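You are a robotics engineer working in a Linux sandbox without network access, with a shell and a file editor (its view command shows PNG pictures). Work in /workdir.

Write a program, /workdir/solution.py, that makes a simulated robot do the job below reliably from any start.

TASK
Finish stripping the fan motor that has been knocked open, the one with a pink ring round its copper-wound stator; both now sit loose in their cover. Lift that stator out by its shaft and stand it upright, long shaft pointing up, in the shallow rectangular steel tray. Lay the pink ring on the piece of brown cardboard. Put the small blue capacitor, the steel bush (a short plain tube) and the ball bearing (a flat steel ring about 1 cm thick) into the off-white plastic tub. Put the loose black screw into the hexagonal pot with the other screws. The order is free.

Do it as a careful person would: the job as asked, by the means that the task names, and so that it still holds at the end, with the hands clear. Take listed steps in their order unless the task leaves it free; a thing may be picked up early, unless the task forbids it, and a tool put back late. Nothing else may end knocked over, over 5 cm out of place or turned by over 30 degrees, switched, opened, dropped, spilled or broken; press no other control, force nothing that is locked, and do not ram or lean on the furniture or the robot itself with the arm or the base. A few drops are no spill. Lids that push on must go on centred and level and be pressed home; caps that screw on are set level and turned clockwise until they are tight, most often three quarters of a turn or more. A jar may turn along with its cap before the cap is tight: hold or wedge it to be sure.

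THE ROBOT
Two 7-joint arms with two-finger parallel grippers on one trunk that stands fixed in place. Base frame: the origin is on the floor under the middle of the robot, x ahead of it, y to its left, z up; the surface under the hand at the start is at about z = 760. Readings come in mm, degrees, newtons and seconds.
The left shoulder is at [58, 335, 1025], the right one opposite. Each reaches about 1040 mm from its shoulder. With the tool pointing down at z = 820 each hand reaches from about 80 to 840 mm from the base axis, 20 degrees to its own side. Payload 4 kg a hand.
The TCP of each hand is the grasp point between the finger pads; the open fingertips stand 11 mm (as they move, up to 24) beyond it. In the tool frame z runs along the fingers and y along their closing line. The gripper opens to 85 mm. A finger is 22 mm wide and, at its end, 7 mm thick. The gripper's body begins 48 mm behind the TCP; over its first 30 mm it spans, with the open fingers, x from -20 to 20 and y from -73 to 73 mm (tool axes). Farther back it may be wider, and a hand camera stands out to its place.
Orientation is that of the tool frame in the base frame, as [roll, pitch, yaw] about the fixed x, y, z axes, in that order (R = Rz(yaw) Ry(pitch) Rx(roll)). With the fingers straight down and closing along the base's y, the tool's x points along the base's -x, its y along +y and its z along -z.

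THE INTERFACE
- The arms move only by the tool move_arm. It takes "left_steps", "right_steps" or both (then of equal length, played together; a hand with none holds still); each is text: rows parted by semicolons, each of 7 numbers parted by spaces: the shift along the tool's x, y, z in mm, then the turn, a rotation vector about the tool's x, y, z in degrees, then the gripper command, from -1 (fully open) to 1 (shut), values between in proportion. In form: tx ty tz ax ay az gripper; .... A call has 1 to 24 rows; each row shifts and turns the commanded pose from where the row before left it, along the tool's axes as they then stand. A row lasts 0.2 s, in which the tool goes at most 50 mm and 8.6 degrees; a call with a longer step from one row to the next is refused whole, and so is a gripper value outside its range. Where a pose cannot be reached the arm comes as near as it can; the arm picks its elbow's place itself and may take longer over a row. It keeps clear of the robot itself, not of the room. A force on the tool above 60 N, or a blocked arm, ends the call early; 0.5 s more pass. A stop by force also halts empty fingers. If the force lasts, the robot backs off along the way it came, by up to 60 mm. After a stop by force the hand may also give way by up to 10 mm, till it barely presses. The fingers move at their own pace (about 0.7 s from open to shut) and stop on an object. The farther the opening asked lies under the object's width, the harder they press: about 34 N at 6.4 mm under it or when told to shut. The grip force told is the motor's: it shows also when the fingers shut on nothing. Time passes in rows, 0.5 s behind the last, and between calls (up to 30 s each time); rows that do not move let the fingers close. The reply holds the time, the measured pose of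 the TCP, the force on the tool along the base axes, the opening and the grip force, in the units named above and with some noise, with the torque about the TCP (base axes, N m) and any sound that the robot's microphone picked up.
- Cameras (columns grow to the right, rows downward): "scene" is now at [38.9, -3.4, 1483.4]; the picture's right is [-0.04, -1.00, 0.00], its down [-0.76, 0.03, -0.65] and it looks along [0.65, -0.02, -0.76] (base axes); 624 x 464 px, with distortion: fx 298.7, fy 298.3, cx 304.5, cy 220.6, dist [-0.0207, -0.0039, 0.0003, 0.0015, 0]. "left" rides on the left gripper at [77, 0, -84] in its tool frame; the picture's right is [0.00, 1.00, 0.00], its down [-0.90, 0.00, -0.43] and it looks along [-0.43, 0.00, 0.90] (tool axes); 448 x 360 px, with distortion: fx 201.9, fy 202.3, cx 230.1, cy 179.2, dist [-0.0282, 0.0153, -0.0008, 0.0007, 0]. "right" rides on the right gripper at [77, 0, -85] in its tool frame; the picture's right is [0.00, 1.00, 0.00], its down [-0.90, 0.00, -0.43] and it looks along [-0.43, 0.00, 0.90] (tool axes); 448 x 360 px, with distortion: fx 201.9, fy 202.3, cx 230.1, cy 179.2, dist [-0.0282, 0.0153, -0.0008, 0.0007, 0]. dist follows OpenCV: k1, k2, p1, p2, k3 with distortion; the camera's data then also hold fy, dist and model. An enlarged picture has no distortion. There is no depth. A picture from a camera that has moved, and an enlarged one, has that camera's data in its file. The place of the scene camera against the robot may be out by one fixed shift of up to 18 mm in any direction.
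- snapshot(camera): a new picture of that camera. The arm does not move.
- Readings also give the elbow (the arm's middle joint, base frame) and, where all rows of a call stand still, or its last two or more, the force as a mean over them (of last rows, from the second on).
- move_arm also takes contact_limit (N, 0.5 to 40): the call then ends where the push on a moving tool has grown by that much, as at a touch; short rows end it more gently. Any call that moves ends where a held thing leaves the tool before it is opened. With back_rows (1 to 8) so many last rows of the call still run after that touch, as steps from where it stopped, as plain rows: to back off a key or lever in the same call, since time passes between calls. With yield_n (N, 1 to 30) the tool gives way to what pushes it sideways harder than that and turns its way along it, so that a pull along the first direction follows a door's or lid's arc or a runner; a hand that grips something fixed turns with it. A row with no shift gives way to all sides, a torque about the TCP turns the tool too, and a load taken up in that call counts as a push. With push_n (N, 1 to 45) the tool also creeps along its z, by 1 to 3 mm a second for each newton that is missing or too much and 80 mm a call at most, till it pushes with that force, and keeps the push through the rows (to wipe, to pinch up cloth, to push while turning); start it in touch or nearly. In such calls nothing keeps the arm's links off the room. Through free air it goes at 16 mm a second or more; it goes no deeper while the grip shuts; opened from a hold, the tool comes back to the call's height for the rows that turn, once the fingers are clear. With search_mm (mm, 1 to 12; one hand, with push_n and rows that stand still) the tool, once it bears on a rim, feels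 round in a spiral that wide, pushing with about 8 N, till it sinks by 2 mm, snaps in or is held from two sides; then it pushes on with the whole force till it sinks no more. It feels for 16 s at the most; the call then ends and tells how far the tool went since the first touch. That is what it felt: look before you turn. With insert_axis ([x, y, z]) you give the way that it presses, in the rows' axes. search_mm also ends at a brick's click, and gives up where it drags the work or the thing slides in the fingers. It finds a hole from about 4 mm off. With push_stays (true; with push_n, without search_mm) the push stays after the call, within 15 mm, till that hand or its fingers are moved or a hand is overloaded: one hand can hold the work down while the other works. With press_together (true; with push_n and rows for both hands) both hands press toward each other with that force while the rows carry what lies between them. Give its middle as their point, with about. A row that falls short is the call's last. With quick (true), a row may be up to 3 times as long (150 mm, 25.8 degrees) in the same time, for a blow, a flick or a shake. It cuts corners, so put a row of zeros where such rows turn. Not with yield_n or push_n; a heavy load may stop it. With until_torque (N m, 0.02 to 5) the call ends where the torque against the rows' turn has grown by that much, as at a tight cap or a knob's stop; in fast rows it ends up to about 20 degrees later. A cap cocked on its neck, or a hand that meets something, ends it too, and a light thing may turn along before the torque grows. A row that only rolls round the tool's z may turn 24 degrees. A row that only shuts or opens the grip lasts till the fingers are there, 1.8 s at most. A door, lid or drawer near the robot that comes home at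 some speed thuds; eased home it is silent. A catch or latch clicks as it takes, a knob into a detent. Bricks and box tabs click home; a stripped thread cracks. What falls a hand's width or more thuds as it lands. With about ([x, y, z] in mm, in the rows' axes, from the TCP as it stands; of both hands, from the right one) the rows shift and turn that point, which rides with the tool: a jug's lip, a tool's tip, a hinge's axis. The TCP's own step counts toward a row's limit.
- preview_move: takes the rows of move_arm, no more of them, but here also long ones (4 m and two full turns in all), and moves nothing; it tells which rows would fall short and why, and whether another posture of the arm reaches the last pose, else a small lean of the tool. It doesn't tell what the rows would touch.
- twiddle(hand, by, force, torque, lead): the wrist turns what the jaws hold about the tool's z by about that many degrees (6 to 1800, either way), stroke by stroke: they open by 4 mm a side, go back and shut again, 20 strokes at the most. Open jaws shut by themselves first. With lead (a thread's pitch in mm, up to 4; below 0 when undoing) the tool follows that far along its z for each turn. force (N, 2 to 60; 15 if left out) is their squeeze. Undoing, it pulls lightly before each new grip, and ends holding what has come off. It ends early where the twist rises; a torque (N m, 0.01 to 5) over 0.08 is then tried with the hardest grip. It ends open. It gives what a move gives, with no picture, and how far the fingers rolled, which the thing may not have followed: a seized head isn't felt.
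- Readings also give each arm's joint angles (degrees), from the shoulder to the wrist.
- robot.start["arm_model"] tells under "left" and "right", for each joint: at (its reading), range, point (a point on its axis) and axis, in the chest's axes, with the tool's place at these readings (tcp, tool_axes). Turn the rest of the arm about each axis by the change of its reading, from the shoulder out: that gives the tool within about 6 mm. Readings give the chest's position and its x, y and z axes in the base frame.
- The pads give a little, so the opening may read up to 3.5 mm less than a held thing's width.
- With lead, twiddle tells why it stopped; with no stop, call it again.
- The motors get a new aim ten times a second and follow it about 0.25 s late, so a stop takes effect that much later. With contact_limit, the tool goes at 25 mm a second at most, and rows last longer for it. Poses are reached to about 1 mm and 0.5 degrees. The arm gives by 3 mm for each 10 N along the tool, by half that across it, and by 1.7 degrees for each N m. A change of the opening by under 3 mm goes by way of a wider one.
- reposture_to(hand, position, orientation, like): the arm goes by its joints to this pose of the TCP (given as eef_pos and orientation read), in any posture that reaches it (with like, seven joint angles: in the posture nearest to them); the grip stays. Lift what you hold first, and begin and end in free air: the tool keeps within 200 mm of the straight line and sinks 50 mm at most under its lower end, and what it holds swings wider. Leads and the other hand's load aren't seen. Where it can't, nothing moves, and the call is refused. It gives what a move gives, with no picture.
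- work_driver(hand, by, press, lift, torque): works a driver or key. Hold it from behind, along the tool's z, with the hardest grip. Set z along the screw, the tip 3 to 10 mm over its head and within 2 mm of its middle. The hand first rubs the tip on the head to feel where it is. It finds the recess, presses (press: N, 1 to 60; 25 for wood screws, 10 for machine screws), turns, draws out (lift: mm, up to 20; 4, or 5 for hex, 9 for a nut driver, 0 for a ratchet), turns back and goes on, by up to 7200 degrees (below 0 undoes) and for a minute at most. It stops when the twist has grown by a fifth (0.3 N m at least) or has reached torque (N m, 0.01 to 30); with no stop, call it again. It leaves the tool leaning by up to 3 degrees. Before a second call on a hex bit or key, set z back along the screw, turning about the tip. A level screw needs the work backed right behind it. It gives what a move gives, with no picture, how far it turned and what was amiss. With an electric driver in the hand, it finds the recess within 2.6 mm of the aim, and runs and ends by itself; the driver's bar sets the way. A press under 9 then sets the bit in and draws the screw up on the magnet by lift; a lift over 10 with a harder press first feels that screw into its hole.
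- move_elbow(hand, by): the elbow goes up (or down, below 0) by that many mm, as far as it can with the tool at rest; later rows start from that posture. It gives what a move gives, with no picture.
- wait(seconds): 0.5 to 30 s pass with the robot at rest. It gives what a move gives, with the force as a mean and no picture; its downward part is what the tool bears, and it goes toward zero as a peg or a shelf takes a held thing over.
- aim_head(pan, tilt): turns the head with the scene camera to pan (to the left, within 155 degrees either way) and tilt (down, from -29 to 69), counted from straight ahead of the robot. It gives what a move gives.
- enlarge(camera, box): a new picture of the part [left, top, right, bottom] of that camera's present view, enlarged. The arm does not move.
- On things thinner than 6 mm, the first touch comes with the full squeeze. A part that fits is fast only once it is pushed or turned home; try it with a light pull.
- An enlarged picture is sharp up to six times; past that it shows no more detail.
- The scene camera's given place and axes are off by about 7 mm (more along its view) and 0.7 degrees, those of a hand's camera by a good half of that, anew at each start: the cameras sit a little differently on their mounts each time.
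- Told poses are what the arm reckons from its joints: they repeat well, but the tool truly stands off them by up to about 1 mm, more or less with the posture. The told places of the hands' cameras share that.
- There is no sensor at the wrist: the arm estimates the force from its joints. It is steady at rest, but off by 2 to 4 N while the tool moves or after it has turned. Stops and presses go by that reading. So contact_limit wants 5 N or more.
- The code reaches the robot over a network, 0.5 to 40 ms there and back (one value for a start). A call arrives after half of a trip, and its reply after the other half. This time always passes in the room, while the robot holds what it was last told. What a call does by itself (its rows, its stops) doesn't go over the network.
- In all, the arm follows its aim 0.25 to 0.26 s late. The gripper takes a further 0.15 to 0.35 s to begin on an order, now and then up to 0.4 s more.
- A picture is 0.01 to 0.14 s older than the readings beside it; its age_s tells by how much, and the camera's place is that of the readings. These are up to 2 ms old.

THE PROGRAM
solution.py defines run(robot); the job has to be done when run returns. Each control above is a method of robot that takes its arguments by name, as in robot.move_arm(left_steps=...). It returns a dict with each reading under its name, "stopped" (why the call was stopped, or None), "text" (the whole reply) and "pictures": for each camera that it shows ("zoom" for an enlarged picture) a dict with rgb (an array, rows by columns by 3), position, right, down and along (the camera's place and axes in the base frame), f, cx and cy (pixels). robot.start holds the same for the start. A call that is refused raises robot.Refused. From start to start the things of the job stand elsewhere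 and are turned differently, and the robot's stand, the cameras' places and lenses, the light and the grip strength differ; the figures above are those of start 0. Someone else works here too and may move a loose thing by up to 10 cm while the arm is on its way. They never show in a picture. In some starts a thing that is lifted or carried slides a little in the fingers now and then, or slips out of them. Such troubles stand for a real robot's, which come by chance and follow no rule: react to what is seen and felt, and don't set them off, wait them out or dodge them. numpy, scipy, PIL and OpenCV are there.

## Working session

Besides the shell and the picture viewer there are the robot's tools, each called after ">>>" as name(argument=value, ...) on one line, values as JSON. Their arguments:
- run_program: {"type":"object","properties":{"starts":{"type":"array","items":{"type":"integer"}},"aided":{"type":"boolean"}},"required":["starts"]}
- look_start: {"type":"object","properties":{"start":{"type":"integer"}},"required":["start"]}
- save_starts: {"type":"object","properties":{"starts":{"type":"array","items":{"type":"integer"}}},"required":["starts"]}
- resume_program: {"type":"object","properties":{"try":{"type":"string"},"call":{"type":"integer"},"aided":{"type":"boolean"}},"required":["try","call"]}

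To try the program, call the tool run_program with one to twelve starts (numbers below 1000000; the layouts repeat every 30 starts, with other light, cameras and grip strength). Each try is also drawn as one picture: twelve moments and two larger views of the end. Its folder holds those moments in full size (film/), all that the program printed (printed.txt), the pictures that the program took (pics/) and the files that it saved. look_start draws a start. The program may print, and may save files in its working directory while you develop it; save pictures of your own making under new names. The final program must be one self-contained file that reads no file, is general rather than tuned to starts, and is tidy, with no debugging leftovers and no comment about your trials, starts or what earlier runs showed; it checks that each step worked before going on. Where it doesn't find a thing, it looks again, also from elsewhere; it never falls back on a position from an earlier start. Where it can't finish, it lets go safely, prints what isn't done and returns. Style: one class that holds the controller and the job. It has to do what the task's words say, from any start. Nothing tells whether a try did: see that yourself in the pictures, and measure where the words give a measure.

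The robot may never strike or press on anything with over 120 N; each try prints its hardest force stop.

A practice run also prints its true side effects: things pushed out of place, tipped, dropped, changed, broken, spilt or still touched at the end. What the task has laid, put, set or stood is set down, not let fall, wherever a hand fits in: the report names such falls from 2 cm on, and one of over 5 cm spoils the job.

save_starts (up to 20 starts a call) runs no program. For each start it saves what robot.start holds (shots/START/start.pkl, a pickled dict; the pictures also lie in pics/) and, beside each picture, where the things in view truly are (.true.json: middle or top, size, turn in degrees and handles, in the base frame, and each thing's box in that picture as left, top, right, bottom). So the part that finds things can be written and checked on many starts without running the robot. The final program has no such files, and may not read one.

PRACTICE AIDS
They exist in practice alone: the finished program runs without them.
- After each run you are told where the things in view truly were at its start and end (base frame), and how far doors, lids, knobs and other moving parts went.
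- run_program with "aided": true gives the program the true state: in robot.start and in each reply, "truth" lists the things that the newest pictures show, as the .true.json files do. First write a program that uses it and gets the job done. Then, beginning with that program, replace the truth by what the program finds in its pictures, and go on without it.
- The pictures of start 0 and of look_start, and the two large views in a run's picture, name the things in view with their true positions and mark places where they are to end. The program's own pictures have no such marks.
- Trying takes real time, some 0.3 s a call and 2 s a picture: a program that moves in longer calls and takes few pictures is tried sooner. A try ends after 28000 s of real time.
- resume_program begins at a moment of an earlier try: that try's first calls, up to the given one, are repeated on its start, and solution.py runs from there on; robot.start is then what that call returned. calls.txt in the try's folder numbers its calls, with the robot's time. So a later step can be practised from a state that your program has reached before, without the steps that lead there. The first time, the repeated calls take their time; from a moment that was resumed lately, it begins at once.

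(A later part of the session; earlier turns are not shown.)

```bash
cd /workdir && ls && ls dev runs && cat dev/aided.py
```

```text
dev
pics
runs
shots
solution.py
start0
tmp
dev:
aided.py
base.py
kin.py
mont.py
t1.py
t2.py
tab.py

runs:
002_start0
003_start0
004_start0
005_start0
006_start0
007_start0
008_start0
009_start0
010_start0
011_start1
011_start10
011_start13
011_start17
011_start2
011_start3
import numpy as np, pickle, time
from scipy.spatial.transform import Rotation

BENCH=760.; SAFE=1000.; UP=np.array([0,0,1.]); SIDE={'left':1,'right':-1}
NAMES=dict(stator='burnt fan stator',tray='parts tray',ring='old fan rotor ring',cardboard='cardboard piece',capacitor='old capacitor',tub='plastic tub',bush='steel bush',bearing='ball bearing',screw='thick cover screw',pot='hexagonal pot',cover='rewound fan bottom cover')
def unit(v): return v/np.linalg.norm(v)
def turn(seq,a): return Rotation.from_euler(seq,a,degrees=True).as_matrix()
def pointing(heading,tilt): return turn('xyz',[180,-tilt,heading])
def wrap(a,period=360): return (a+period/2)%period-period/2
def at(xy,z): return np.array([xy[0],xy[1],z],float)

class Job:
    def __init__(s,robot):
        s.robot=robot; s.now=robot.start; s.aim={h:s.pose(h) for h in SIDE}; s.opening={h:85. if s.now[h+'_grip_force']<5 else 0 for h in SIDE}
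        s.shoulder={h:np.array([60,330.*m,1025]) for h,m in SIDE.items()}; s.links=(421.,314.6,309.5)
        s.T={}; s.log=[]; s.note(robot.start)
    def note(s,rep):
        if 'clock' in rep: s.now=rep
        for t in rep.get('truth',[]):
            for k,n in NAMES.items():
                if t['name']==n and not (k=='tray' and 'top' not in t):
                    c=np.array(t.get('centre',t.get('top')))
                    if k in s.T and np.linalg.norm(c-s.T[k]['c'])>6 and k!=getattr(s,'held',None): print('  MOVED',k,s.T[k]['c'],c,s.now['clock'])
                    s.T[k]=dict(t,c=c)
        return rep
    def call(s,name,**k):
        rep=s.note(getattr(s.robot,name)(**k))
        ex={a:v for a,v in rep.items() if not a.startswith(('left_','right_','chest','head','text','clock','truth','pictures','left joints','right joints','stops so','taken')) and v and 'times' not in a}
        if ex: print('   ',name,ex)
        return rep
    def say(s,h,m):
        L=s.now; print(m,'|',L['clock'],L[h+'_eef_pos'],'err',np.round(L[h+'_eef_pos']-s.aim[h][0],1),'F',L[h+'_contact_force'],'w',L[h+'_width'],L[h+'_grip_force'],'q',np.round(L[h+'_joint angles']).astype(int),'E',np.round(L[h+'_elbow']).astype(int))
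    def show(s,*ks):
        for k in ks: print('    TRUTH',k,s.T[k]['c'],s.T[k]['yaw'],s.T[k].get('tilt'),s.T[k].get('foot_top_z'))
    def pose(s,h): return np.array(s.now[h+'_eef_pos']),turn('xyz',s.now[h+'_orientation'])
    def posture(s,h,p,R,swivel):
        a,b,c=s.links; S=s.shoulder[h]; W=p-c*R[:,2]; d=np.linalg.norm(W-S)
        if not 255<d<a+b-8: return None
        u=(W-S)/d; x=(a*a-b*b+d*d)/(2*d); top=unit(UP-u*u[2]); out=np.cross(top,u)*SIDE[h]; sw=np.radians(swivel)
        E=S+u*x+np.sqrt(a*a-x*x)*(np.cos(sw)*top+np.sin(sw)*out)
        z=unit(E-S); f=unit(W-E); y=unit(np.cross(z,f))
        q=np.r_[Rotation.from_matrix(np.c_[np.cross(y,z),y,z]).as_euler('ZYZ',degrees=True),np.degrees(np.arccos(z@f)),
                Rotation.from_matrix(np.c_[np.cross(y,f),y,f].T@R@turn('z',180)).as_euler('ZYZ',degrees=True)]
        m=SIDE[h]; q*=[-m,1,m,1,m,1,m]
        flip=wrap(q*[1,1,1,1,1,-1,1]+[0,0,0,0,180,0,180])
        q=min((q,flip),key=lambda v:max(abs(v[4]),abs(v[6])))
        return q,E
    def torque(s,h,p,R,E,mass,centre):
        S=s.shoulder[h]; W=p-s.links[2]*R[:,2]
        moment=1.98*(E-S)+1.98*(W-S)+1.01*(p-S)+mass*(centre-S)
        return 9.81e-3*moment[:2]@unit((E-S)[:2])
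    def moves(s,goals,speed=200,**k):
        legs={h:(np.array(p,float)-s.aim[h][0],Rotation.from_matrix(s.aim[h][1].T@R).as_rotvec(degrees=True)) for h,(p,R) in goals.items()}
        need=max(max(np.linalg.norm(d)/(.2*speed),np.linalg.norm(v)/8) for d,v in legs.values())
        steps=np.ones(max(1,int(np.ceil(need)))) if 'contact_limit' in k or need<.3 else np.r_[.35,.7,np.ones(max(0,int(np.ceil(need-2.1)))),.7,.35]
        steps/=steps.sum()
        for chunk in np.array_split(steps,int(np.ceil(len(steps)/24))):
            rows={h:[] for h in legs}; before=dict(s.aim)
            for f in chunk:
                for h,(d,v) in legs.items():
                    p,R=s.aim[h]; rows[h].append(' '.join('%.4f'%x for x in (*(R.T@d*f),*(v*f),1-2*s.opening[h]/85)))
                    s.aim[h]=p+d*f,R@Rotation.from_rotvec(v*f,degrees=True).as_matrix()
            rep=s.call('move_arm',**{h+'_steps':';'.join(r) for h,r in rows.items()},**k)
            if rep['stopped']:
                for h,(d,v) in legs.items():
                    if "row's line" in rep['stopped'] and np.linalg.norm(v)<.5:
                        u=unit(d); s.aim[h]=before[h][0]+u*(u@(s.pose(h)[0]-before[h][0])),before[h][1]
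                    else: s.aim[h]=s.pose(h)
                return rep['stopped']
        for h in legs:
            (p,R),(pm,Rm)=s.aim[h],s.pose(h)
            s.aim[h]=(p+pm)/2,R@Rotation.from_rotvec(Rotation.from_matrix(R.T@Rm).as_rotvec()*.3).as_matrix()
    def move(s,h,p,R=None,speed=200,**k):
        r=s.moves({h:(p,s.aim[h][1] if R is None else R)},speed,**k); s.say(h,'move'); return r
    def shift(s,h,d,**k): return s.move(h,s.aim[h][0]+d,**k)
    def grip(s,hands,w):
        hands=[hands] if isinstance(hands,str) else hands
        for h in hands: s.opening[h]=w
        s.call('move_arm',**{h+'_steps':'0 0 0 0 0 0 %.4f'%(1-2*w/85) for h in hands})
        for h in hands: s.say(h,'grip %.0f'%w)
    def travel(s,h,p,R,swivel=None):
        p0,R0=s.aim[h]
        if p0[2]<SAFE-10: s.move(h,at(p0,SAFE))
        top=at(p,max(p[2],SAFE)); q,_=s.posture(h,top,R,swivel or 30)
        if swivel is None and abs(q[6]-s.now[h+'_joint angles'][6])<120 and np.trace(R0.T@R)>-.5: s.moves({h:(top,R)},245)
        if swivel or np.linalg.norm(s.pose(h)[0]-top)>8 or np.trace(s.pose(h)[1].T@R)<2.995 or np.linalg.norm(_-s.now[h+'_elbow'])>260: s.repost(h,top,R,q)
        s.say(h,'travel %s'%q.round().astype(int))
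        if p[2]<SAFE-1: s.move(h,p,R)
    def repost(s,h,p,R,q):
        print('REPOSTURE'); s.call('reposture_to',hand=h,position=p.tolist(),orientation=Rotation.from_matrix(R).as_euler('xyz',degrees=True).tolist(),like=q.tolist())
        s.aim={k:s.pose(k) for k in SIDE}
    def park(s,h): s.travel(h,np.array([380,SIDE[h]*580,1100.]),pointing(SIDE[h]*20,0),25)
    def picture(s,cam,points,label):
        lens=s.robot.start['pictures'][cam] if cam!='scene' else s.head
        if cam=='scene': pos,ax=lens['position'],np.array([lens[k] for k in ('right','down','along')])
        else:
            p,R=s.pose(cam); pos=p+R@[77,0,-84]; ax=np.array([[0,1,0],[-.9025,0,-.4307],[-.4307,0,.9025]])@R.T
        c=(points-pos)@ax.T; uv=c[:,:2]/np.maximum(c[:,2:],1)*lens['f']+[lens['cx'],lens['cy']]
        size=lens['rgb'].shape[1::-1]; box=np.r_[np.clip(uv.min(0),0,size),np.clip(uv.max(0),0,size)]
        pic=s.call('enlarge',camera=cam,box=[int(v) for v in box])['pictures']['zoom']
        s.keep(pic,cam,label); return pic
    def keep(s,pic,cam,label):
        s.log.append(dict(pic=pic,cam=cam,label=label,truth=dict(s.T),now={k:v for k,v in s.now.items() if k not in('pictures','truth','text')}))
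    def around(s,c,r):
        a=np.linspace(0,2*np.pi,16,endpoint=False); return c+r*np.c_[np.cos(a),np.sin(a),0*a]
    def survey(s):
        for h in SIDE: s.park(h)
        s.call('aim_head',pan=0,tilt=50); s.head=s.call('snapshot',camera='scene')['pictures']['scene']; s.keep(s.head,'scene','head')
        L=s.head; P=np.array([[x,y,BENCH] for x in (310,1120) for y in (-640,680)]); c=(P-L['position'])@np.array([L[k] for k in ('right','down','along')]).T
        uv=c[:,:2]/c[:,2:]*L['f']+[L['cx'],L['cy']]; lo=np.clip(uv.min(0),0,[624,464]); hi=np.clip(uv.max(0),0,[624,464])
        us=np.linspace(lo[0],hi[0],4); vs=np.linspace(lo[1],hi[1],3)
        for j in range(2):
            for i in range(3):
                s.keep(s.call('enlarge',camera='scene',box=[int(us[i]),int(vs[j]),min(624,int(us[i+1])+2),int(vs[j+1])+2])['pictures']['zoom'],'scene','tile')
    def bearing_to(s,h,c): d=c-s.shoulder[h]; return np.degrees(np.arctan2(d[1],d[0]))
    def view_pose(s,h,c,heading=None):
        heading=s.bearing_to(h,c) if heading is None else heading
        for tilt in range(12,60,4):
            R=pointing(heading,tilt); ray=pointing(heading,tilt-12)[:,2]; cam=R@[77,0,-84]
            p=c-ray*(SAFE+cam[2]-c[2])/-ray[2]-cam
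            if s.posture(h,p+20*R[:,0],R,40): return p,R
    def look(s,h,k,r=140):
        c=s.T[k]['c']+np.r_[np.random.uniform(-8,8,2),0]
        s.travel(h,*s.view_pose(h,c)); s.picture(h,s.around(c,r),'look '+k); return s.T[k]['c']
    def calibrate(s,h):
        c=at(s.T['ring']['c'],805); b=s.bearing_to(h,c)
        for heading,tilt,ray,z in ((-60,12,(-.3,-.3),SAFE),(0,35,(0,-.1),SAFE),(60,12,(.3,-.3),SAFE),(0,0,(0,-.35),1080)):
            R=pointing(b+heading,tilt); d=R@np.array([[0,1,0],[-.9025,0,-.4307],[-.4307,0,.9025]]).T@[*ray,1]; cam=R@[77,0,-84]
            s.travel(h,c-d*(z+cam[2]-c[2])/-d[2]-cam,R); s.picture(h,s.around(c,115),'calib')
    def part(s,h,k,goal,heading,tilt):
        s.grip(h,85); c=s.look(h,k); t=s.T[k]
        width=dict(bearing=35,bush=33,capacitor=20,screw=10)[k]; tip=dict(bearing=2.5,bush=8,capacitor=3,screw=1)[k]
        b=s.bearing_to(h,c); d=s.T['tub']['c']-c
        yaw=t['yaw'] if k in('capacitor','screw') else np.degrees(np.arctan2(d[1],d[0]))
        yaw=b+wrap(yaw-b,180)
        for lean in range(0,40,5):
            R=turn('z',b)@turn('y',-lean)@turn('z',-b)@pointing(yaw,0)
            if s.posture(h,at(c,880)+15*R[:,2],R,40): break
        low=min((R@[x,y,23.7])[2] for x in(-11,11) for y in (-width/2-7,width/2+7))
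        s.grip(h,width+14)
        z=BENCH+tip-low; g=at(c-R[:,2]*(z-c[2])/-R[2,2],z)
        s.move(h,g+100*UP,R); s.picture(h,s.around(c,60),'hover '+k)
        s.move(h,g+35*UP); s.picture(h,s.around(c,45),'near '+k)
        if np.linalg.norm(s.T[k]['c']-c)>4: print('AGAIN'); return s.part(h,k,goal,heading,tilt)
        s.move(h,g,speed=25,contact_limit=8); s.grip(h,0); s.held=k; w=s.now[h+'_width']
        lost=s.move(h,at(g,g[2]+(105 if goal=='tub' else 65)),speed=100)
        G=s.T[goal]['c']; rim=847 if goal=='tub' else 800
        R=pointing(s.bearing_to(h,G)+heading,tilt)
        lost=lost or s.move(h,at(G,rim)-R[:,2]*55,R,speed=150)
        if lost: s.held=None; print('LOST'); s.call('snapshot',camera=h); s.show(k); return s.part(h,k,goal,heading,tilt)
        s.picture(h,s.around(at(G,rim),75),'held '+goal); s.show(k)
        if np.linalg.norm(s.T[goal]['c']-G)>3: G=s.T[goal]['c']; s.move(h,at(G,rim)-R[:,2]*55,R,speed=150)
        s.move(h,at(G,rim)+R[:,2]*(15 if goal=='tub' else -25),speed=60)
        s.move(h,at(G,rim)+R[:,2]*(60 if goal=='tub' else 15),speed=10,contact_limit=6)
        print('DEPTH',k,(s.pose(h)[0]-at(G,rim))@R[:,2]); s.call('snapshot',camera=h); s.show(k,goal)
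        s.shift(h,-R[:,2]*(3 if goal=='tub' else 2)); s.grip(h,w+5)
        s.move(h,at(G,rim)-R[:,2]*55,speed=80); s.picture(h,s.around(at(G,rim),75),'after '+goal); s.show(k,goal); s.held=None
        s.grip(h,85); s.look(h,goal)
    def far_pose(s,h,centre,offset,tilt,mass):
        b=s.bearing_to(h,centre); out=[]
        for heading in np.arange(-40,41,5)+b:
            R=pointing(heading,tilt); p=centre-R@offset
            for sw in range(40,91,5):
                r=s.posture(h,p+50*UP,R,sw)
                if r and r[1][2]>1090: out.append((s.torque(h,p+50*UP,R,r[1],mass,centre),heading,sw))
        t,heading,sw=min(out); print('FAR',t,heading-b,sw); R=pointing(heading,tilt); return centre-R@offset,R,sw
    def carry_far(s,h,k,goal,centre,offset,tilt,mass,lift):
        p,R,sw=s.far_pose(h,centre,offset,tilt,mass)
        back=unit(at(p-s.shoulder[h],0)); w=p+lift*UP-back*90
        if s.move(h,w,R,speed=130): return 'lost'
        now=min(range(-90,120,3),key=lambda a:np.linalg.norm(s.posture(h,w,R,a)[1]-s.now[h+'_elbow'])); print('SWIVEL',now,sw)
        for a in np.linspace(now,sw,int(np.ceil(abs(sw-now)/15))+1)[1:]:
            q,E=s.posture(h,w,R,a); q=min((q,wrap(q*[1,1,1,1,1,-1,1]+[0,0,0,0,180,0,180])),key=lambda v:np.abs(v-s.now[h+'_joint angles']).sum())
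            s.repost(h,w,R,q); s.say(h,'elbow %s'%E.round())
        s.picture(h,s.around(s.T[goal]['c'],170),'held '+goal); s.show(k,goal)
        if s.move(h,p+lift*UP,R,speed=80): return 'lost'
        print('TORQUE',s.torque(h,*s.pose(h),np.array(s.now[h+'_elbow']),mass,centre))
        s.picture(h,s.around(s.T[goal]['c'],170),'held2 '+goal); s.show(k,goal)
        p=p+at(s.T[goal]['c']-s.T[k]['c'],0)
        s.move(h,p+25*UP,speed=60); s.move(h,p-8*UP,speed=10,contact_limit=6); s.call('snapshot',camera=h); s.show(k,goal)
        s.grip(h,40 if k=='stator' else 28); s.shift(h,-R[:,2]*70 if k=='stator' else 45*UP,speed=80); s.shift(h,-back*100+30*UP); s.grip(h,85); s.look(h,goal,190); s.show(k,goal); s.held=None
    def stator(s):
        h='left'; s.look(h,'tray',220); c=s.look(h,'stator'); R=pointing(s.bearing_to(h,c)-35,68)
        g=at(c,c[2]+43)-5*R[:,2]; s.travel(h,g+75*UP,R,55); s.picture(h,s.around(at(c,805),110),'hover stator'); s.grip(h,50); s.move(h,g,speed=80); s.grip(h,0); s.held='stator'
        s.picture(h,s.around(at(c,805),110),'grip stator')
        if s.shift(h,58*UP,speed=40) or s.carry_far(h,'stator','tray',at(s.T['tray']['c'],764),R.T@(at(c,764)-g),68,1.,50):
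            s.held=None; print('LOST'); s.grip(h,85); s.call('snapshot',camera=h); s.show('stator'); s.stator()
    def unseat(s):
        c=s.look('left','ring'); goals={}
        for h,m in SIDE.items():
            R=pointing(-90*m,25); goals[h]=at(c,797)+75*R[:,1]-R@[-11,0,23.7]+[0,5*m,0],R
            s.travel(h,goals[h][0]+60*UP,R)
        s.grip(list(SIDE),28)
        both=lambda d,**k:(s.moves({h:(p+d,R) for h,(p,R) in goals.items()},**k),[s.say(h,'both') for h in SIDE])[0]
        both(15*UP,speed=80); both(0*UP,speed=20,contact_limit=8); s.grip(list(SIDE),0); s.held='ring'
        both(24*UP,speed=25); s.call('snapshot',camera='scene'); s.show('ring','cover'); both([0,45,24],speed=50); both([0,45,16],speed=15)
        s.grip(list(SIDE),28); both([0,45,80],speed=100); s.park('right'); s.grip('left',85); s.look('left','ring'); s.show('ring','cover'); s.held=None
    def ring(s):
        h='left'; s.look(h,'cardboard',220); c=s.look(h,'ring'); R=pointing(s.bearing_to(h,c)-40,55); foot=at(c,c[2]-12.5)
        g=foot+2*UP+74*R[:,1]-R@[-11,0,23.7]+9*unit(at(R[:,2],0)); s.grip(h,30); s.travel(h,g+60*UP,R,55); s.picture(h,s.around(c,110),'hover ring')
        s.move(h,g+28*UP); s.move(h,g,speed=20,contact_limit=8); s.grip(h,0); s.held='ring'
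        lost=s.move(h,at(g,g[2]+820-foot[2]),speed=30); s.picture(h,s.around(c,110),'grip ring'); s.show('ring')
        if lost or s.carry_far(h,'ring','cardboard',at(s.T['cardboard']['c'],765),R.T@(foot-g),55,.6,55):
            s.held=None; print('LOST'); s.grip(h,85); s.call('snapshot',camera=h); s.show('ring'); s.ring()
    def run(s):
        s.survey(); s.calibrate('right'); s.look('right','pot'); s.part('right','screw','pot',0,0); s.park('right')
        s.calibrate('left'); s.look('left','tub')
        s.part('left','bearing','tub',60,-17); s.part('left','bush','tub',-60,-17); s.part('left','capacitor','tub',0,17)
        s.stator(); s.unseat(); s.ring(); s.survey(); s.show(*NAMES)

def run(robot):
    j=Job(robot); t=time.time()
    try: j.run()
    finally: pickle.dump(j.log,open('log.pkl','wb')); print('real',time.time()-t)
```

```bash
cd /workdir && cat dev/base.py | head -150; cat dev/mont.py; ls runs/011_start2; du -sh runs
```

```text
import numpy as np, time, pickle
from scipy.spatial.transform import Rotation as Rot

def tool(heading=0., tilt=0., roll=0.):
    return (Rot.from_euler('z',heading,degrees=True)*Rot.from_euler('y',-tilt,degrees=True)*Rot.from_euler('x',180,degrees=True)*Rot.from_euler('z',roll,degrees=True)).as_matrix()

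class B:
    def __init__(s, robot):
        s.r=robot; s.last=robot.start; s.g={'left':-1.,'right':-1.}
        s.truth={}
        s.note(robot.start)
    def note(s,rep):
        if 'clock' in rep: s.last=rep
        for t in rep.get('truth') or []:
            if isinstance(t,dict): s.truth[t['name']]=t
        return rep
    def pose(s,h):
        return np.array(s.last[h+'_eef_pos'],float), Rot.from_euler('xyz',s.last[h+'_orientation'],degrees=True).as_matrix()
    def rows(s,h,p,R,step=45,ang=8):
        p0,R0=s.pose(h)
        if R is None: R=R0
        rv=Rot.from_matrix(R0.T@R).as_rotvec(degrees=True)
        n=int(max(1,np.ceil(np.linalg.norm(p-p0)/step),np.ceil(np.linalg.norm(rv)/ang)))
        out=[];Rc=R0
        for i in range(n):
            out.append(list(Rc.T@(p-p0)/n)+list(rv/n)+[s.g[h]])
            Rc=Rc@Rot.from_rotvec(rv/n,degrees=True).as_matrix()
        return out
    def send(s,h,rows,**k):
        for i in range(0,len(rows),24):
            rep=s.note(s.r.move_arm(**{h+'_steps':'; '.join(' '.join('%.3f'%v for v in r) for r in rows[i:i+24])},**k))
            if rep['stopped']:
                print('STOP',rep['stopped']); break
        return rep
    def go(s,h,p,R=None,step=45,ang=8,**k):
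        p=np.array(p,float)
        rep=s.send(h,s.rows(h,p,R,step,ang),**k)
        s.say(h,'go %s'%np.round(p,1))
        return rep
    def say(s,h,m):
        L=s.last
        print(m,'|',L['clock'],L[h+'_eef_pos'],L[h+'_orientation'],'F',L[h+'_contact_force'],'T',L[h+'_torque'],'w',L[h+'_width'],L[h+'_grip_force'],'q',L[h+'_joint angles'])
    def grip(s,h,w):
        s.g[h]=float(np.clip(1-2*w/85,-1,1))
        s.send(h,[[0]*6+[s.g[h]]]); s.say(h,'grip %.1f'%w)
    def roll(s,h,a):
        n=int(np.ceil(abs(a)/20))
        s.send(h,[[0]*5+[a/n,s.g[h]]]*n); s.say(h,'roll')
    def zoom(s,cam,P,half):
        pic=s.note(s.r.snapshot(camera=cam))['pictures'][cam]
        d=np.array(P)-pic['position']
        u=pic['cx']+pic['f']*(d@pic['right'])/(d@pic['along']); v=pic['cy']+pic['f']*(d@pic['down'])/(d@pic['along'])
        H,W=pic['rgb'].shape[:2]
        box=[max(0,u-half),max(0,v-half),min(W,u+half),min(H,v+half)]
        return s.r.enlarge(camera=cam,box=[int(b) for b in box])

class C(B):
    def __init__(s,r):
        B.__init__(s,r); s.cmd={h:B.pose(s,h) for h in ('left','right')}
    def pose(s,h): return s.cmd[h]
    def send(s,h,rows,**k):
        rep=B.send(s,h,rows,**k)
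        p,R=s.cmd[h]
        for r in rows:
            p=p+R@np.array(r[:3]); R=R@Rot.from_rotvec(r[3:6],degrees=True).as_matrix()
        s.cmd[h]=(p,R)
        if rep['stopped']: s.cmd[h]=B.pose(s,h)
        ex={k:v for k,v in rep.items() if not k.startswith(('left_','right_','chest','head','text','clock','truth','pictures','stopped','left joints','right joints','stops so'))}
        if ex: print('   extra',ex)
        return rep
    def wait(s,h,t=0.5):
        s.note(s.r.wait(seconds=t)); s.say(h,'wait')
    def rel(s,h,d,**k):
        return s.go(h,s.cmd[h][0]+np.array(d,float),**k)
    def show(s,*names):
        for n in names: print('   TRUTH',s.truth.get(n))
    def snap(s,c): return s.note(s.r.snapshot(camera=c))
import sys,glob
from PIL import Image, ImageDraw
out=sys.argv[1]; cols=int(sys.argv[2]); sc=float(sys.argv[3]); fs=sys.argv[4:]
ims=[Image.open(f).convert('RGB') for f in fs]
ims=[i.resize((int(i.width*sc),int(i.height*sc)),Image.LANCZOS) for i in ims]
w=max(i.width for i in ims);h=max(i.height for i in ims)
W=Image.new('RGB',(w*cols,h*((len(ims)+cols-1)//cols)))
for k,(i,f) in enumerate(zip(ims,fs)):
    ImageDraw.Draw(i).text((3,3),f.replace('runs/','').replace('pics/',''),fill=(255,255,0))
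    W.paste(i,((k%cols)*w,(k//cols)*h))
W.save(out)
calls.txt
film
film.png
log.pkl
pics
printed.txt
solution.py
493M	runs
```

```bash
cd /workdir && grep -n "DEPTH" -A14 runs/011_start17/printed.txt | cut -c1-260 | head -70; ls runs/011_start17/pics | head -100 | tr '\n' ' '
```

```text
23:DEPTH screw -8.600000000000021
24-    TRUTH screw [658. -65. 788.] -155.0 1 [783.0, 793.0]
25-    TRUTH pot [657. -65. 780.] -84.0 0 [760.0, 800.0]
26-move | 52.0 [656.7, -64.3, 809.6] err [-0.2  0.4 -0.5] F [0.4, -1.7, 1.0] w 10.9 25.8 q [  7  68 -50  52  48  76 -22] E [ 446 -289 1188]
27-grip 16 | 53.1 [656.7, -64.3, 809.7] err [-0.2  0.4 -0.4] F [1.5, -1.4, 1.3] w 16.3 0.1 q [  7  68 -50  52  48  76 -22] E [ 445 -289 1188]
28-move | 54.6 [657.0, -65.0, 854.8] err [ 0.   0.  -0.1] F [0.7, -1.9, -0.5] w 16.3 0.1 q [  8  65 -51  49  45  81 -20] E [ 436 -286 1209]
29-    TRUTH screw [659. -63. 788.] -163.0 13 [780.0, 796.0]
30-    TRUTH pot [657. -65. 780.] -84.0 0 [760.0, 800.0]
31-grip 85 | 56.1 [657.1, -65.9, 854.7] err [ 0.1 -0.9 -0.2] F [0.3, -2.7, -0.4] w 85.2 0.1 q [  8  65 -51  49  45  81 -20] E [ 436 -286 1208]
32-move | 57.8 [656.9, -66.0, 999.9] err [-0.1 -0.5 -0. ] F [0.9, -1.4, 0.7] w 85.2 0.1 q [ 14  59 -51  29  43 101 -12] E [ 410 -252 1244]
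33-travel [  1  39 -45  71  31  69 -21] | 59.2 [604.9, -81.5, 1000.5] err [0.2 0.1 0.2] F [-0.2, -1.6, 0.0] w 85.2 0.1 q [ -3  44 -58  69  42  74 -27] E [ 350 -353 1329]
34-REPOSTURE
35-travel [-81  20 -62  82  18  88   0] | 63.2 [379.3, -580.3, 1099.8] err [0. 0. 0.] F [1.2, -2.5, 1.5] w 85.2 0.0 q [-78  22 -60  81  18  88   0] E [  81 -478 1418]
36-travel [ -2  31 -55  87  17  67  49] | 67.4 [433.0, 20.9, 1000.1] err [-0.2  0.2  0. ] F [2.1, 3.5, 1.8] w 85.2 0.1 q [ -7  41 -72  86  32  72  37] E [ 329  372 1346]
37-travel [-17  24 -79 118  61  35 -56] | 69.9 [426.7, -3.5, 999.1] err [-0.2  0.1 -0.4] F [4.8, 2.3, 1.7] w 85.2 0.1 q [  3  14 -47 116  33  21 -31] E [ 157  333 1434]
--
54:DEPTH bearing 22.842938189329754
55-    TRUTH bearing [502. 242. 805.] -161.0 17 [792.0, 817.0]
56-    TRUTH tub [510. 252. 803.] 160.0 0 [760.0, 847.0]
57-move | 98.5 [506.2, 248.0, 828.1] err [-0.2  0.2  0.1] F [0.4, -1.2, -0.2] w 33.7 25.7 q [-13  44 -24  92   3  56 -58] E [ 341  402 1330]
58-grip 39 | 99.9 [506.3, 247.9, 828.3] err [-0.1  0.1  0.3] F [0.3, -1.3, 1.2] w 38.8 0.1 q [-13  44 -24  92   3  56 -58] E [ 341  402 1330]
59-move | 101.8 [520.5, 264.5, 900.1] err [0.1 0.1 0.3] F [-0.5, -0.4, -3.2] w 38.8 0.1 q [-15  39 -24  85   1  68 -56] E [ 314  403 1353]
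60-    TRUTH bearing [500. 243. 769.] -147.0 0 [764.0, 775.0]
61-    TRUTH tub [510. 253. 803.] 160.0 0 [760.0, 847.0]
62-grip 85 | 103.3 [520.5, 264.4, 899.8] err [ 0.1 -0.  -0. ] F [-0.3, -0.2, -3.1] w 85.2 0.0 q [-15  39 -24  85   1  68 -56] E [ 314  403 1352]
63-move | 104.8 [520.0, 263.9, 1000.6] err [-0.2 -0.3  0.3] F [-0.2, -1.8, -2.5] w 85.2 0.1 q [-15  33 -26  75   0  83 -58] E [ 280  396 1378]
64-travel [-52  23 -83 109  31  59 -32] | 107.5 [452.7, 259.3, 999.3] err [ 0.1 -0.1 -0.4] F [3.0, -1.4, -0.6] w 85.2 0.2 q [-24  10 -39 108   9  52  -9] E [ 122  365 1440]
65-grip 85 | 108.3 [452.7, 260.1, 999.7] err [0.1 0.7 0. ] F [2.8, -1.6, -0.8] w 85.2 0.1 q [-24  10 -39 108   9  52  -9] E [ 123  365 1440]
66-travel [-18  32 -54  86  32  64 -26] | 109.8 [569.0, 186.0, 999.7] err [ 0.2 -0.  -0.1] F [2.2, -2.9, -0.5] w 85.2 0.0 q [ -8  28 -38  85  21  61 -17] E [ 254  366 1396]
67-grip 47 | 111.1 [568.9, 186.0, 999.8] err [ 0.1 -0.  -0. ] F [2.0, -2.6, -1.1] w 47.3 0.2 q [ -8  28 -38  85  21  61 -17] E [ 254  366 1396]
68-move | 112.9 [630.8, 167.7, 891.1] err [-0.1  0.4 -0.3] F [0.2, -2.1, -0.1] w 47.3 0.0 q [ -1  51 -37  65  29  73   1] E [ 386  340 1291]
--
78:DEPTH bush 26.969490938434376
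79-    TRUTH bush [505. 267. 800.] 53.0 16 [784.0, 816.0]
80-    TRUTH tub [510. 253. 803.] 161.0 0 [760.0, 847.0]
81-move | 127.1 [507.3, 259.5, 824.9] err [-0.1 -0.   0.4] F [-1.2, -1.0, -1.1] w 32.8 25.4 q [ -4  48 -38  92  42  68  20] E [ 368  360 1310]
82-grip 38 | 128.5 [507.2, 259.5, 824.0] err [-0.2 -0.  -0.5] F [-2.1, -0.7, 0.7] w 34.9 0.1 q [ -4  48 -38  92  42  68  20] E [ 368  361 1310]
83-  MOVED tub [510. 252. 804.] [519. 230. 878.] 130.4
84-  MOVED bearing [501. 242. 769.] [511. 219. 844.] 130.4
85-move | 130.4 [515.6, 237.5, 899.3] err [ 0.  -0.2 -0.1] F [1.2, -0.5, -2.1] w 35.5 0.0 q [ -3  43 -40  84  37  78  24] E [ 344  350 1335]
86-    TRUTH bush [512. 250. 854.] 51.0 23 [836.0, 872.0]
87-    TRUTH tub [519. 230. 878.] 161.0 1 [834.0, 923.0]
88-grip 85 | 139.2 [515.5, 237.5, 899.8] err [-0.1 -0.2  0.4] F [-0.8, -0.9, -2.8] w 36.4 0.1 q [ -2  43 -39  84  37  78  24] E [ 344  347 1335]
89-  MOVED tub [519. 229. 879.] [519. 230. 979.] 142.7
90-  MOVED bush [512. 249. 854.] [513. 250. 954.] 142.7
91-  MOVED bearing [511. 219. 844.] [511. 219. 945.] 142.7
92-move | 142.7 [515.5, 238.1, 1000.4] err [-0.   0.2  0.2] F [-3.3, -1.5, -1.6] w 36.4 0.0 q [ -3  37 -42  75  33  92  30] E [ 309  350 1363]
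--
156:DEPTH capacitor 34.23871495742098
157-    TRUTH capacitor [669. 302. 770.] -179.0 54 [756.0, 784.0]
158-    TRUTH tub [648. 138. 814.] -136.0 16 [751.0, 877.0]
159-move | 182.8 [653.3, 184.2, 817.0] err [ 0.2  0.3 -0.1] F [0.8, -0.2, -2.1] w 3.2 21.6 q [ -5  49 -34  88  46  38 -40] E [ 374  362 1303]
160-  MOVED tub [646. 138. 815.] [650. 137. 803.] 184.0
161-  MOVED bush [640. 160. 790.] [635. 155. 779.] 184.0
162-  MOVED bearing [648. 127. 779.] [642. 124. 769.] 184.0
163-grip 10 | 184.0 [653.3, 184.2, 817.2] err [0.2 0.3 0.1] F [0.5, 0.1, -0.5] w 10.0 0.0 q [ -5  49 -34  88  46  38 -40] E [ 374  362 1303]
164-move | 186.1 [628.6, 188.0, 899.8] err [0.2 0.2 0.1] F [-0.4, 2.4, 0.8] w 10.0 0.1 q [ -8  40 -39  89  39  46 -35] E [ 325  375 1348]
165-    TRUTH capacitor [669. 302. 770.] -179.0 54 [756.0, 784.0]
166-    TRUTH tub [649. 137. 803.] -131.0 0 [760.0, 847.0]
167-grip 85 | 187.8 [628.7, 188.2, 899.9] err [0.3 0.4 0.2] F [0.0, 2.1, 0.5] w 84.8 0.1 q [ -8  40 -39  89  39  46 -35] E [ 325  375 1349]
168-move | 189.5 [628.3, 187.6, 1000.2] err [-0.  -0.1  0.1] F [-0.6, 1.6, 1.5] w 84.8 0.0 q [-10  35 -44  80  33  60 -28] E [ 291  380 1373]
169-travel [-10  35 -49  79  31  67 -23] | 190.8 [595.1, 152.0, 1000.1] err [ 0.3 -0.1  0.1] F [-0.8, 1.7, 0.0] w 84.8 0.1 q [ -8  36 -47  78  31  66 -22] E [ 299  371 1368]
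170-travel [-10  51 -36  46  33  66 -14] | 192.9 [813.9, 301.9, 999.5] err [-0.1  0.2 -0.2] F [-0.6, -0.3, 1.1] w 84.8 0.1 q [-11  54 -40  44  37  68 -15] E [ 389  399 1277]
000_left.json 000_left.png 000_right.json 000_right.png 000_scene.json 000_scene.png 006_scene.json 006_scene.png 007_zoom.json 007_zoom.png 008_zoom.json 008_zoom.png 009_zoom.json 009_zoom.png 010_zoom.json 010_zoom.png 011_zoom.json 011_zoom.png 012_zoom.json 012_zoom.png 014_zoom.json 014_zoom.png 017_zoom.json 017_zoom.png 019_zoom.json 019_zoom.png 022_zoom.json 022_zoom.png 024_zoom.json 024_zoom.png 027_zoom.json 027_zoom.png 031_zoom.json 031_zoom.png 033_zoom.json 033_zoom.png 040_zoom.json 040_zoom.png 043_right.json 043_right.png 048_zoom.json 048_zoom.png 053_zoom.json 053_zoom.png 057_zoom.json 057_zoom.png 060_zoom.json 060_zoom.png 062_zoom.json 062_zoom.png 065_zoom.json 065_zoom.png 067_zoom.json 067_zoom.png 070_zoom.json 070_zoom.png 074_zoom.json 074_zoom.png 076_zoom.json 076_zoom.png 083_zoom.json 083_zoom.png 086_left.json 086_left.png 091_zoom.json 091_zoom.png 096_zoom.json 096_zoom.png 099_zoom.json 099_zoom.png 102_zoom.json 102_zoom.png 105_zoom.json 105_zoom.png 111_zoom.json 111_zoom.png 114_left.json 114_left.png 119_zoom.json 119_zoom.png 125_zoom.json 125_zoom.png 128_zoom.json 128_zoom.png 131_zoom.json 131_zoom.png 134_zoom.json 134_zoom.png 139_zoom.json 139_zoom.png 143_zoom.json 143_zoom.png 145_zoom.json 145_zoom.png 151_zoom.json 151_zoom.png 155_left.json 155_left.png 160_zoom.json 160_zoom.png 
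```

```bash
cd /workdir && grep -n "left the tool" -B14 -A6 runs/011_start2/printed.txt | cut -c1-260 | head -70; echo ------; grep -n "left the tool" -B6 -A4 runs/011_start3/printed.txt | cut -c1-260 | head -60
```

```text
184-travel [  4  55 -34  34  30  80 -10] | 260.3 [777.6, 170.9, 1001.0] err [-0.1 -0.2  0.5] F [0.4, -1.4, -0.3] w 85.1 0.1 q [ 18  53  22  34 -19  78   7] E [ 382  228 1275]
185-travel [-28  23 -82 109  31  59 -32] | 263.1 [398.7, 111.1, 1000.4] err [ 0.4 -0.5  0.2] F [0.4, -1.2, -0.4] w 85.1 0.1 q [ 47   8  17 109  -4  52   4] E [ 103  292 1442]
186-grip 30 | 264.6 [398.5, 112.0, 1000.4] err [0.2 0.4 0.2] F [0.0, -0.9, 0.2] w 29.7 0.1 q [ 47   7  17 109  -3  52   4] E [ 102  292 1442]
187-REPOSTURE
188-travel [-54  44 -96 136  65   7 -14] | 270.4 [379.4, 57.7, 1000.7] err [0. 0. 0.] F [-0.3, 0.1, 1.8] w 29.7 0.0 q [-52  46 -92 134  64   7 -10] E [ 236  571 1321]
189-move | 272.0 [379.2, 56.7, 879.9] err [ 0.1 -0.4 -0.1] F [1.3, -0.5, 1.8] w 29.7 0.1 q [-24  44 -43 143  48 -31  21] E [ 322  453 1330]
190-move | 273.3 [378.7, 57.1, 848.1] err [-0.1 -0.2 -0. ] F [1.2, -0.5, 0.8] w 29.7 0.1 q [-19  50 -36 144  45 -36  28] E [ 357  441 1301]
191-move | 275.2 [378.7, 57.0, 820.0] err [-0.1 -0.2 -0.1] F [-0.1, 1.7, -0.2] w 29.7 0.1 q [-16  55 -32 143  44 -41  34] E [ 386  432 1270]
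192-grip 0 | 276.5 [378.5, 57.1, 819.9] err [-0.3 -0.1 -0.2] F [-0.4, 1.9, -0.4] w 13.2 22.6 q [-16  55 -32 143  44 -40  33] E [ 386  433 1270]
193-move | 278.2 [378.0, 57.3, 844.5] err [-0.5 -0.1 -0.1] F [0.7, 0.1, -6.0] w 13.2 23.1 q [-19  50 -35 144  45 -38  30] E [ 363  439 1296]
194-    TRUTH ring [451.  73. 833.] -92.0 1 [818.0, 848.0]
195-FAR 26.30416373042155 -30.0 70
196-  MOVED screw [610.  38. 787.] [625.  24. 787.] 280.7
197-  MOVED pot [607.  35. 780.] [622.  21. 780.] 280.7
198:    move_arm {'stopped': 'stopped in row 10 (left hand): the held thing left the tool; the commanded pose is now the measured one', 'stopped in row 10 (left hand)': 'the held thing left the tool; the commanded pose is now the measured one'}
199-move | 280.7 [559.1, 93.9, 844.6] err [0. 0. 0.] F [-0.3, 0.2, -0.3] w 0.0 18.4 q [-23  52 -39 122  44 -24  16] E [ 361  467 1285]
200-LOST
201-grip 85 | 282.2 [558.9, 93.8, 844.5] err [-0.2 -0.1 -0.1] F [0.4, 0.2, 0.3] w 85.1 0.1 q [-23  52 -39 122  44 -24  16] E [ 361  467 1285]
202-    TRUTH ring [580. 152. 779.] -74.0 5 [757.0, 801.0]
203-move | 284.6 [558.9, 93.3, 998.9] err [-0.1 -0.3 -0.5] F [-0.2, 0.2, 1.2] w 85.1 0.1 q [-43  45 -74 116  49   6   3] E [ 269  538 1325]
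204-travel [  4  54 -35  35  30  79 -10] | 287.2 [772.7, 167.8, 999.6] err [-0.5  0.1 -0.2] F [-1.1, 0.0, -1.0] w 85.1 0.0 q [  2  57 -44  35  39  80 -12] E [ 410  326 1259]
------
165-grip 0 | 245.4 [374.5, 34.8, 823.3] err [-0.6 -0.1  0.1] F [-2.6, 2.3, 1.9] w 11.2 24.2 q [ 17  32 -14 122 -47  20 106] E [ 273  270 1383]
166-grip 0 | 245.4 [525.7, 24.2, 824.0] err [ 0.8 -0.5  1.2] F [2.4, 0.4, 0.0] w 11.2 23.9 q [ -5  60 -59  90  43  41  30] E [ 420 -371 1239]
167-both | 247.3 [375.0, 35.0, 846.5] err [ 0.  -0.  -0.3] F [-2.9, 0.8, -3.8] w 11.2 23.3 q [ 19  28 -11 121 -44  25 101] E [ 249  269 1396]
168-both | 247.3 [526.0, 24.3, 847.0] err [ 0.5 -0.3 -0.1] F [1.1, 0.5, -5.4] w 11.2 23.9 q [ -6  58 -61  89  41  44  31] E [ 413 -374 1250]
169-    TRUTH ring [450.  30. 815.] -90.0 0 [803.0, 828.0]
170-    TRUTH cover [450.  30. 778.] -90.0 0 [760.0, 796.0]
171:    move_arm {'stopped': 'stopped in row 7 (left hand): the held thing left the tool; the commanded pose is now the measured one', 'stopped in row 7 (left hand)': 'the held thing left the tool; the commanded pose is now the measured one'}
172-both | 250.0 [375.1, 79.7, 847.5] err [0. 0. 0.] F [0.7, 1.2, 0.1] w 0.0 19.3 q [ 11  27 -12 125 -44  26 108] E [ 246  299 1401]
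173-both | 250.0 [524.1, 70.1, 848.1] err [0. 0. 0.] F [0.9, -0.4, -5.3] w 11.2 23.3 q [  1  60 -59  83  40  45  30] E [ 420 -334 1243]
174:    move_arm {'stopped': 'stopped in row 1 (left hand): the held thing left the tool; the commanded pose is now the measured one', 'stopped in row 1 (left hand)': 'the held thing left the tool; the commanded pose is now the measured one'}
175-both | 250.7 [375.1, 79.7, 847.4] err [0. 0. 0.] F [1.2, 0.7, 0.9] w 0.0 19.2 q [ 11  27 -12 125 -44  26 108] E [ 246  299 1401]
176-both | 250.7 [524.2, 70.1, 848.2] err [0. 0. 0.] F [0.4, -0.3, -5.9] w 11.2 23.9 q [  1  60 -59  83  40  45  30] E [ 420 -334 1243]
177-grip 28 | 252.0 [375.1, 79.7, 847.4] err [0. 0. 0.] F [0.5, -0.2, 1.6] w 28.0 0.1 q [ 11  27 -12 125 -44  26 108] E [ 246  299 1401]
178-grip 28 | 252.0 [524.2, 70.1, 848.3] err [0.  0.  0.1] F [-0.3, -0.9, -1.9] w 27.6 0.1 q [  1  60 -59  83  40  45  30] E [ 420 -334 1243]
```

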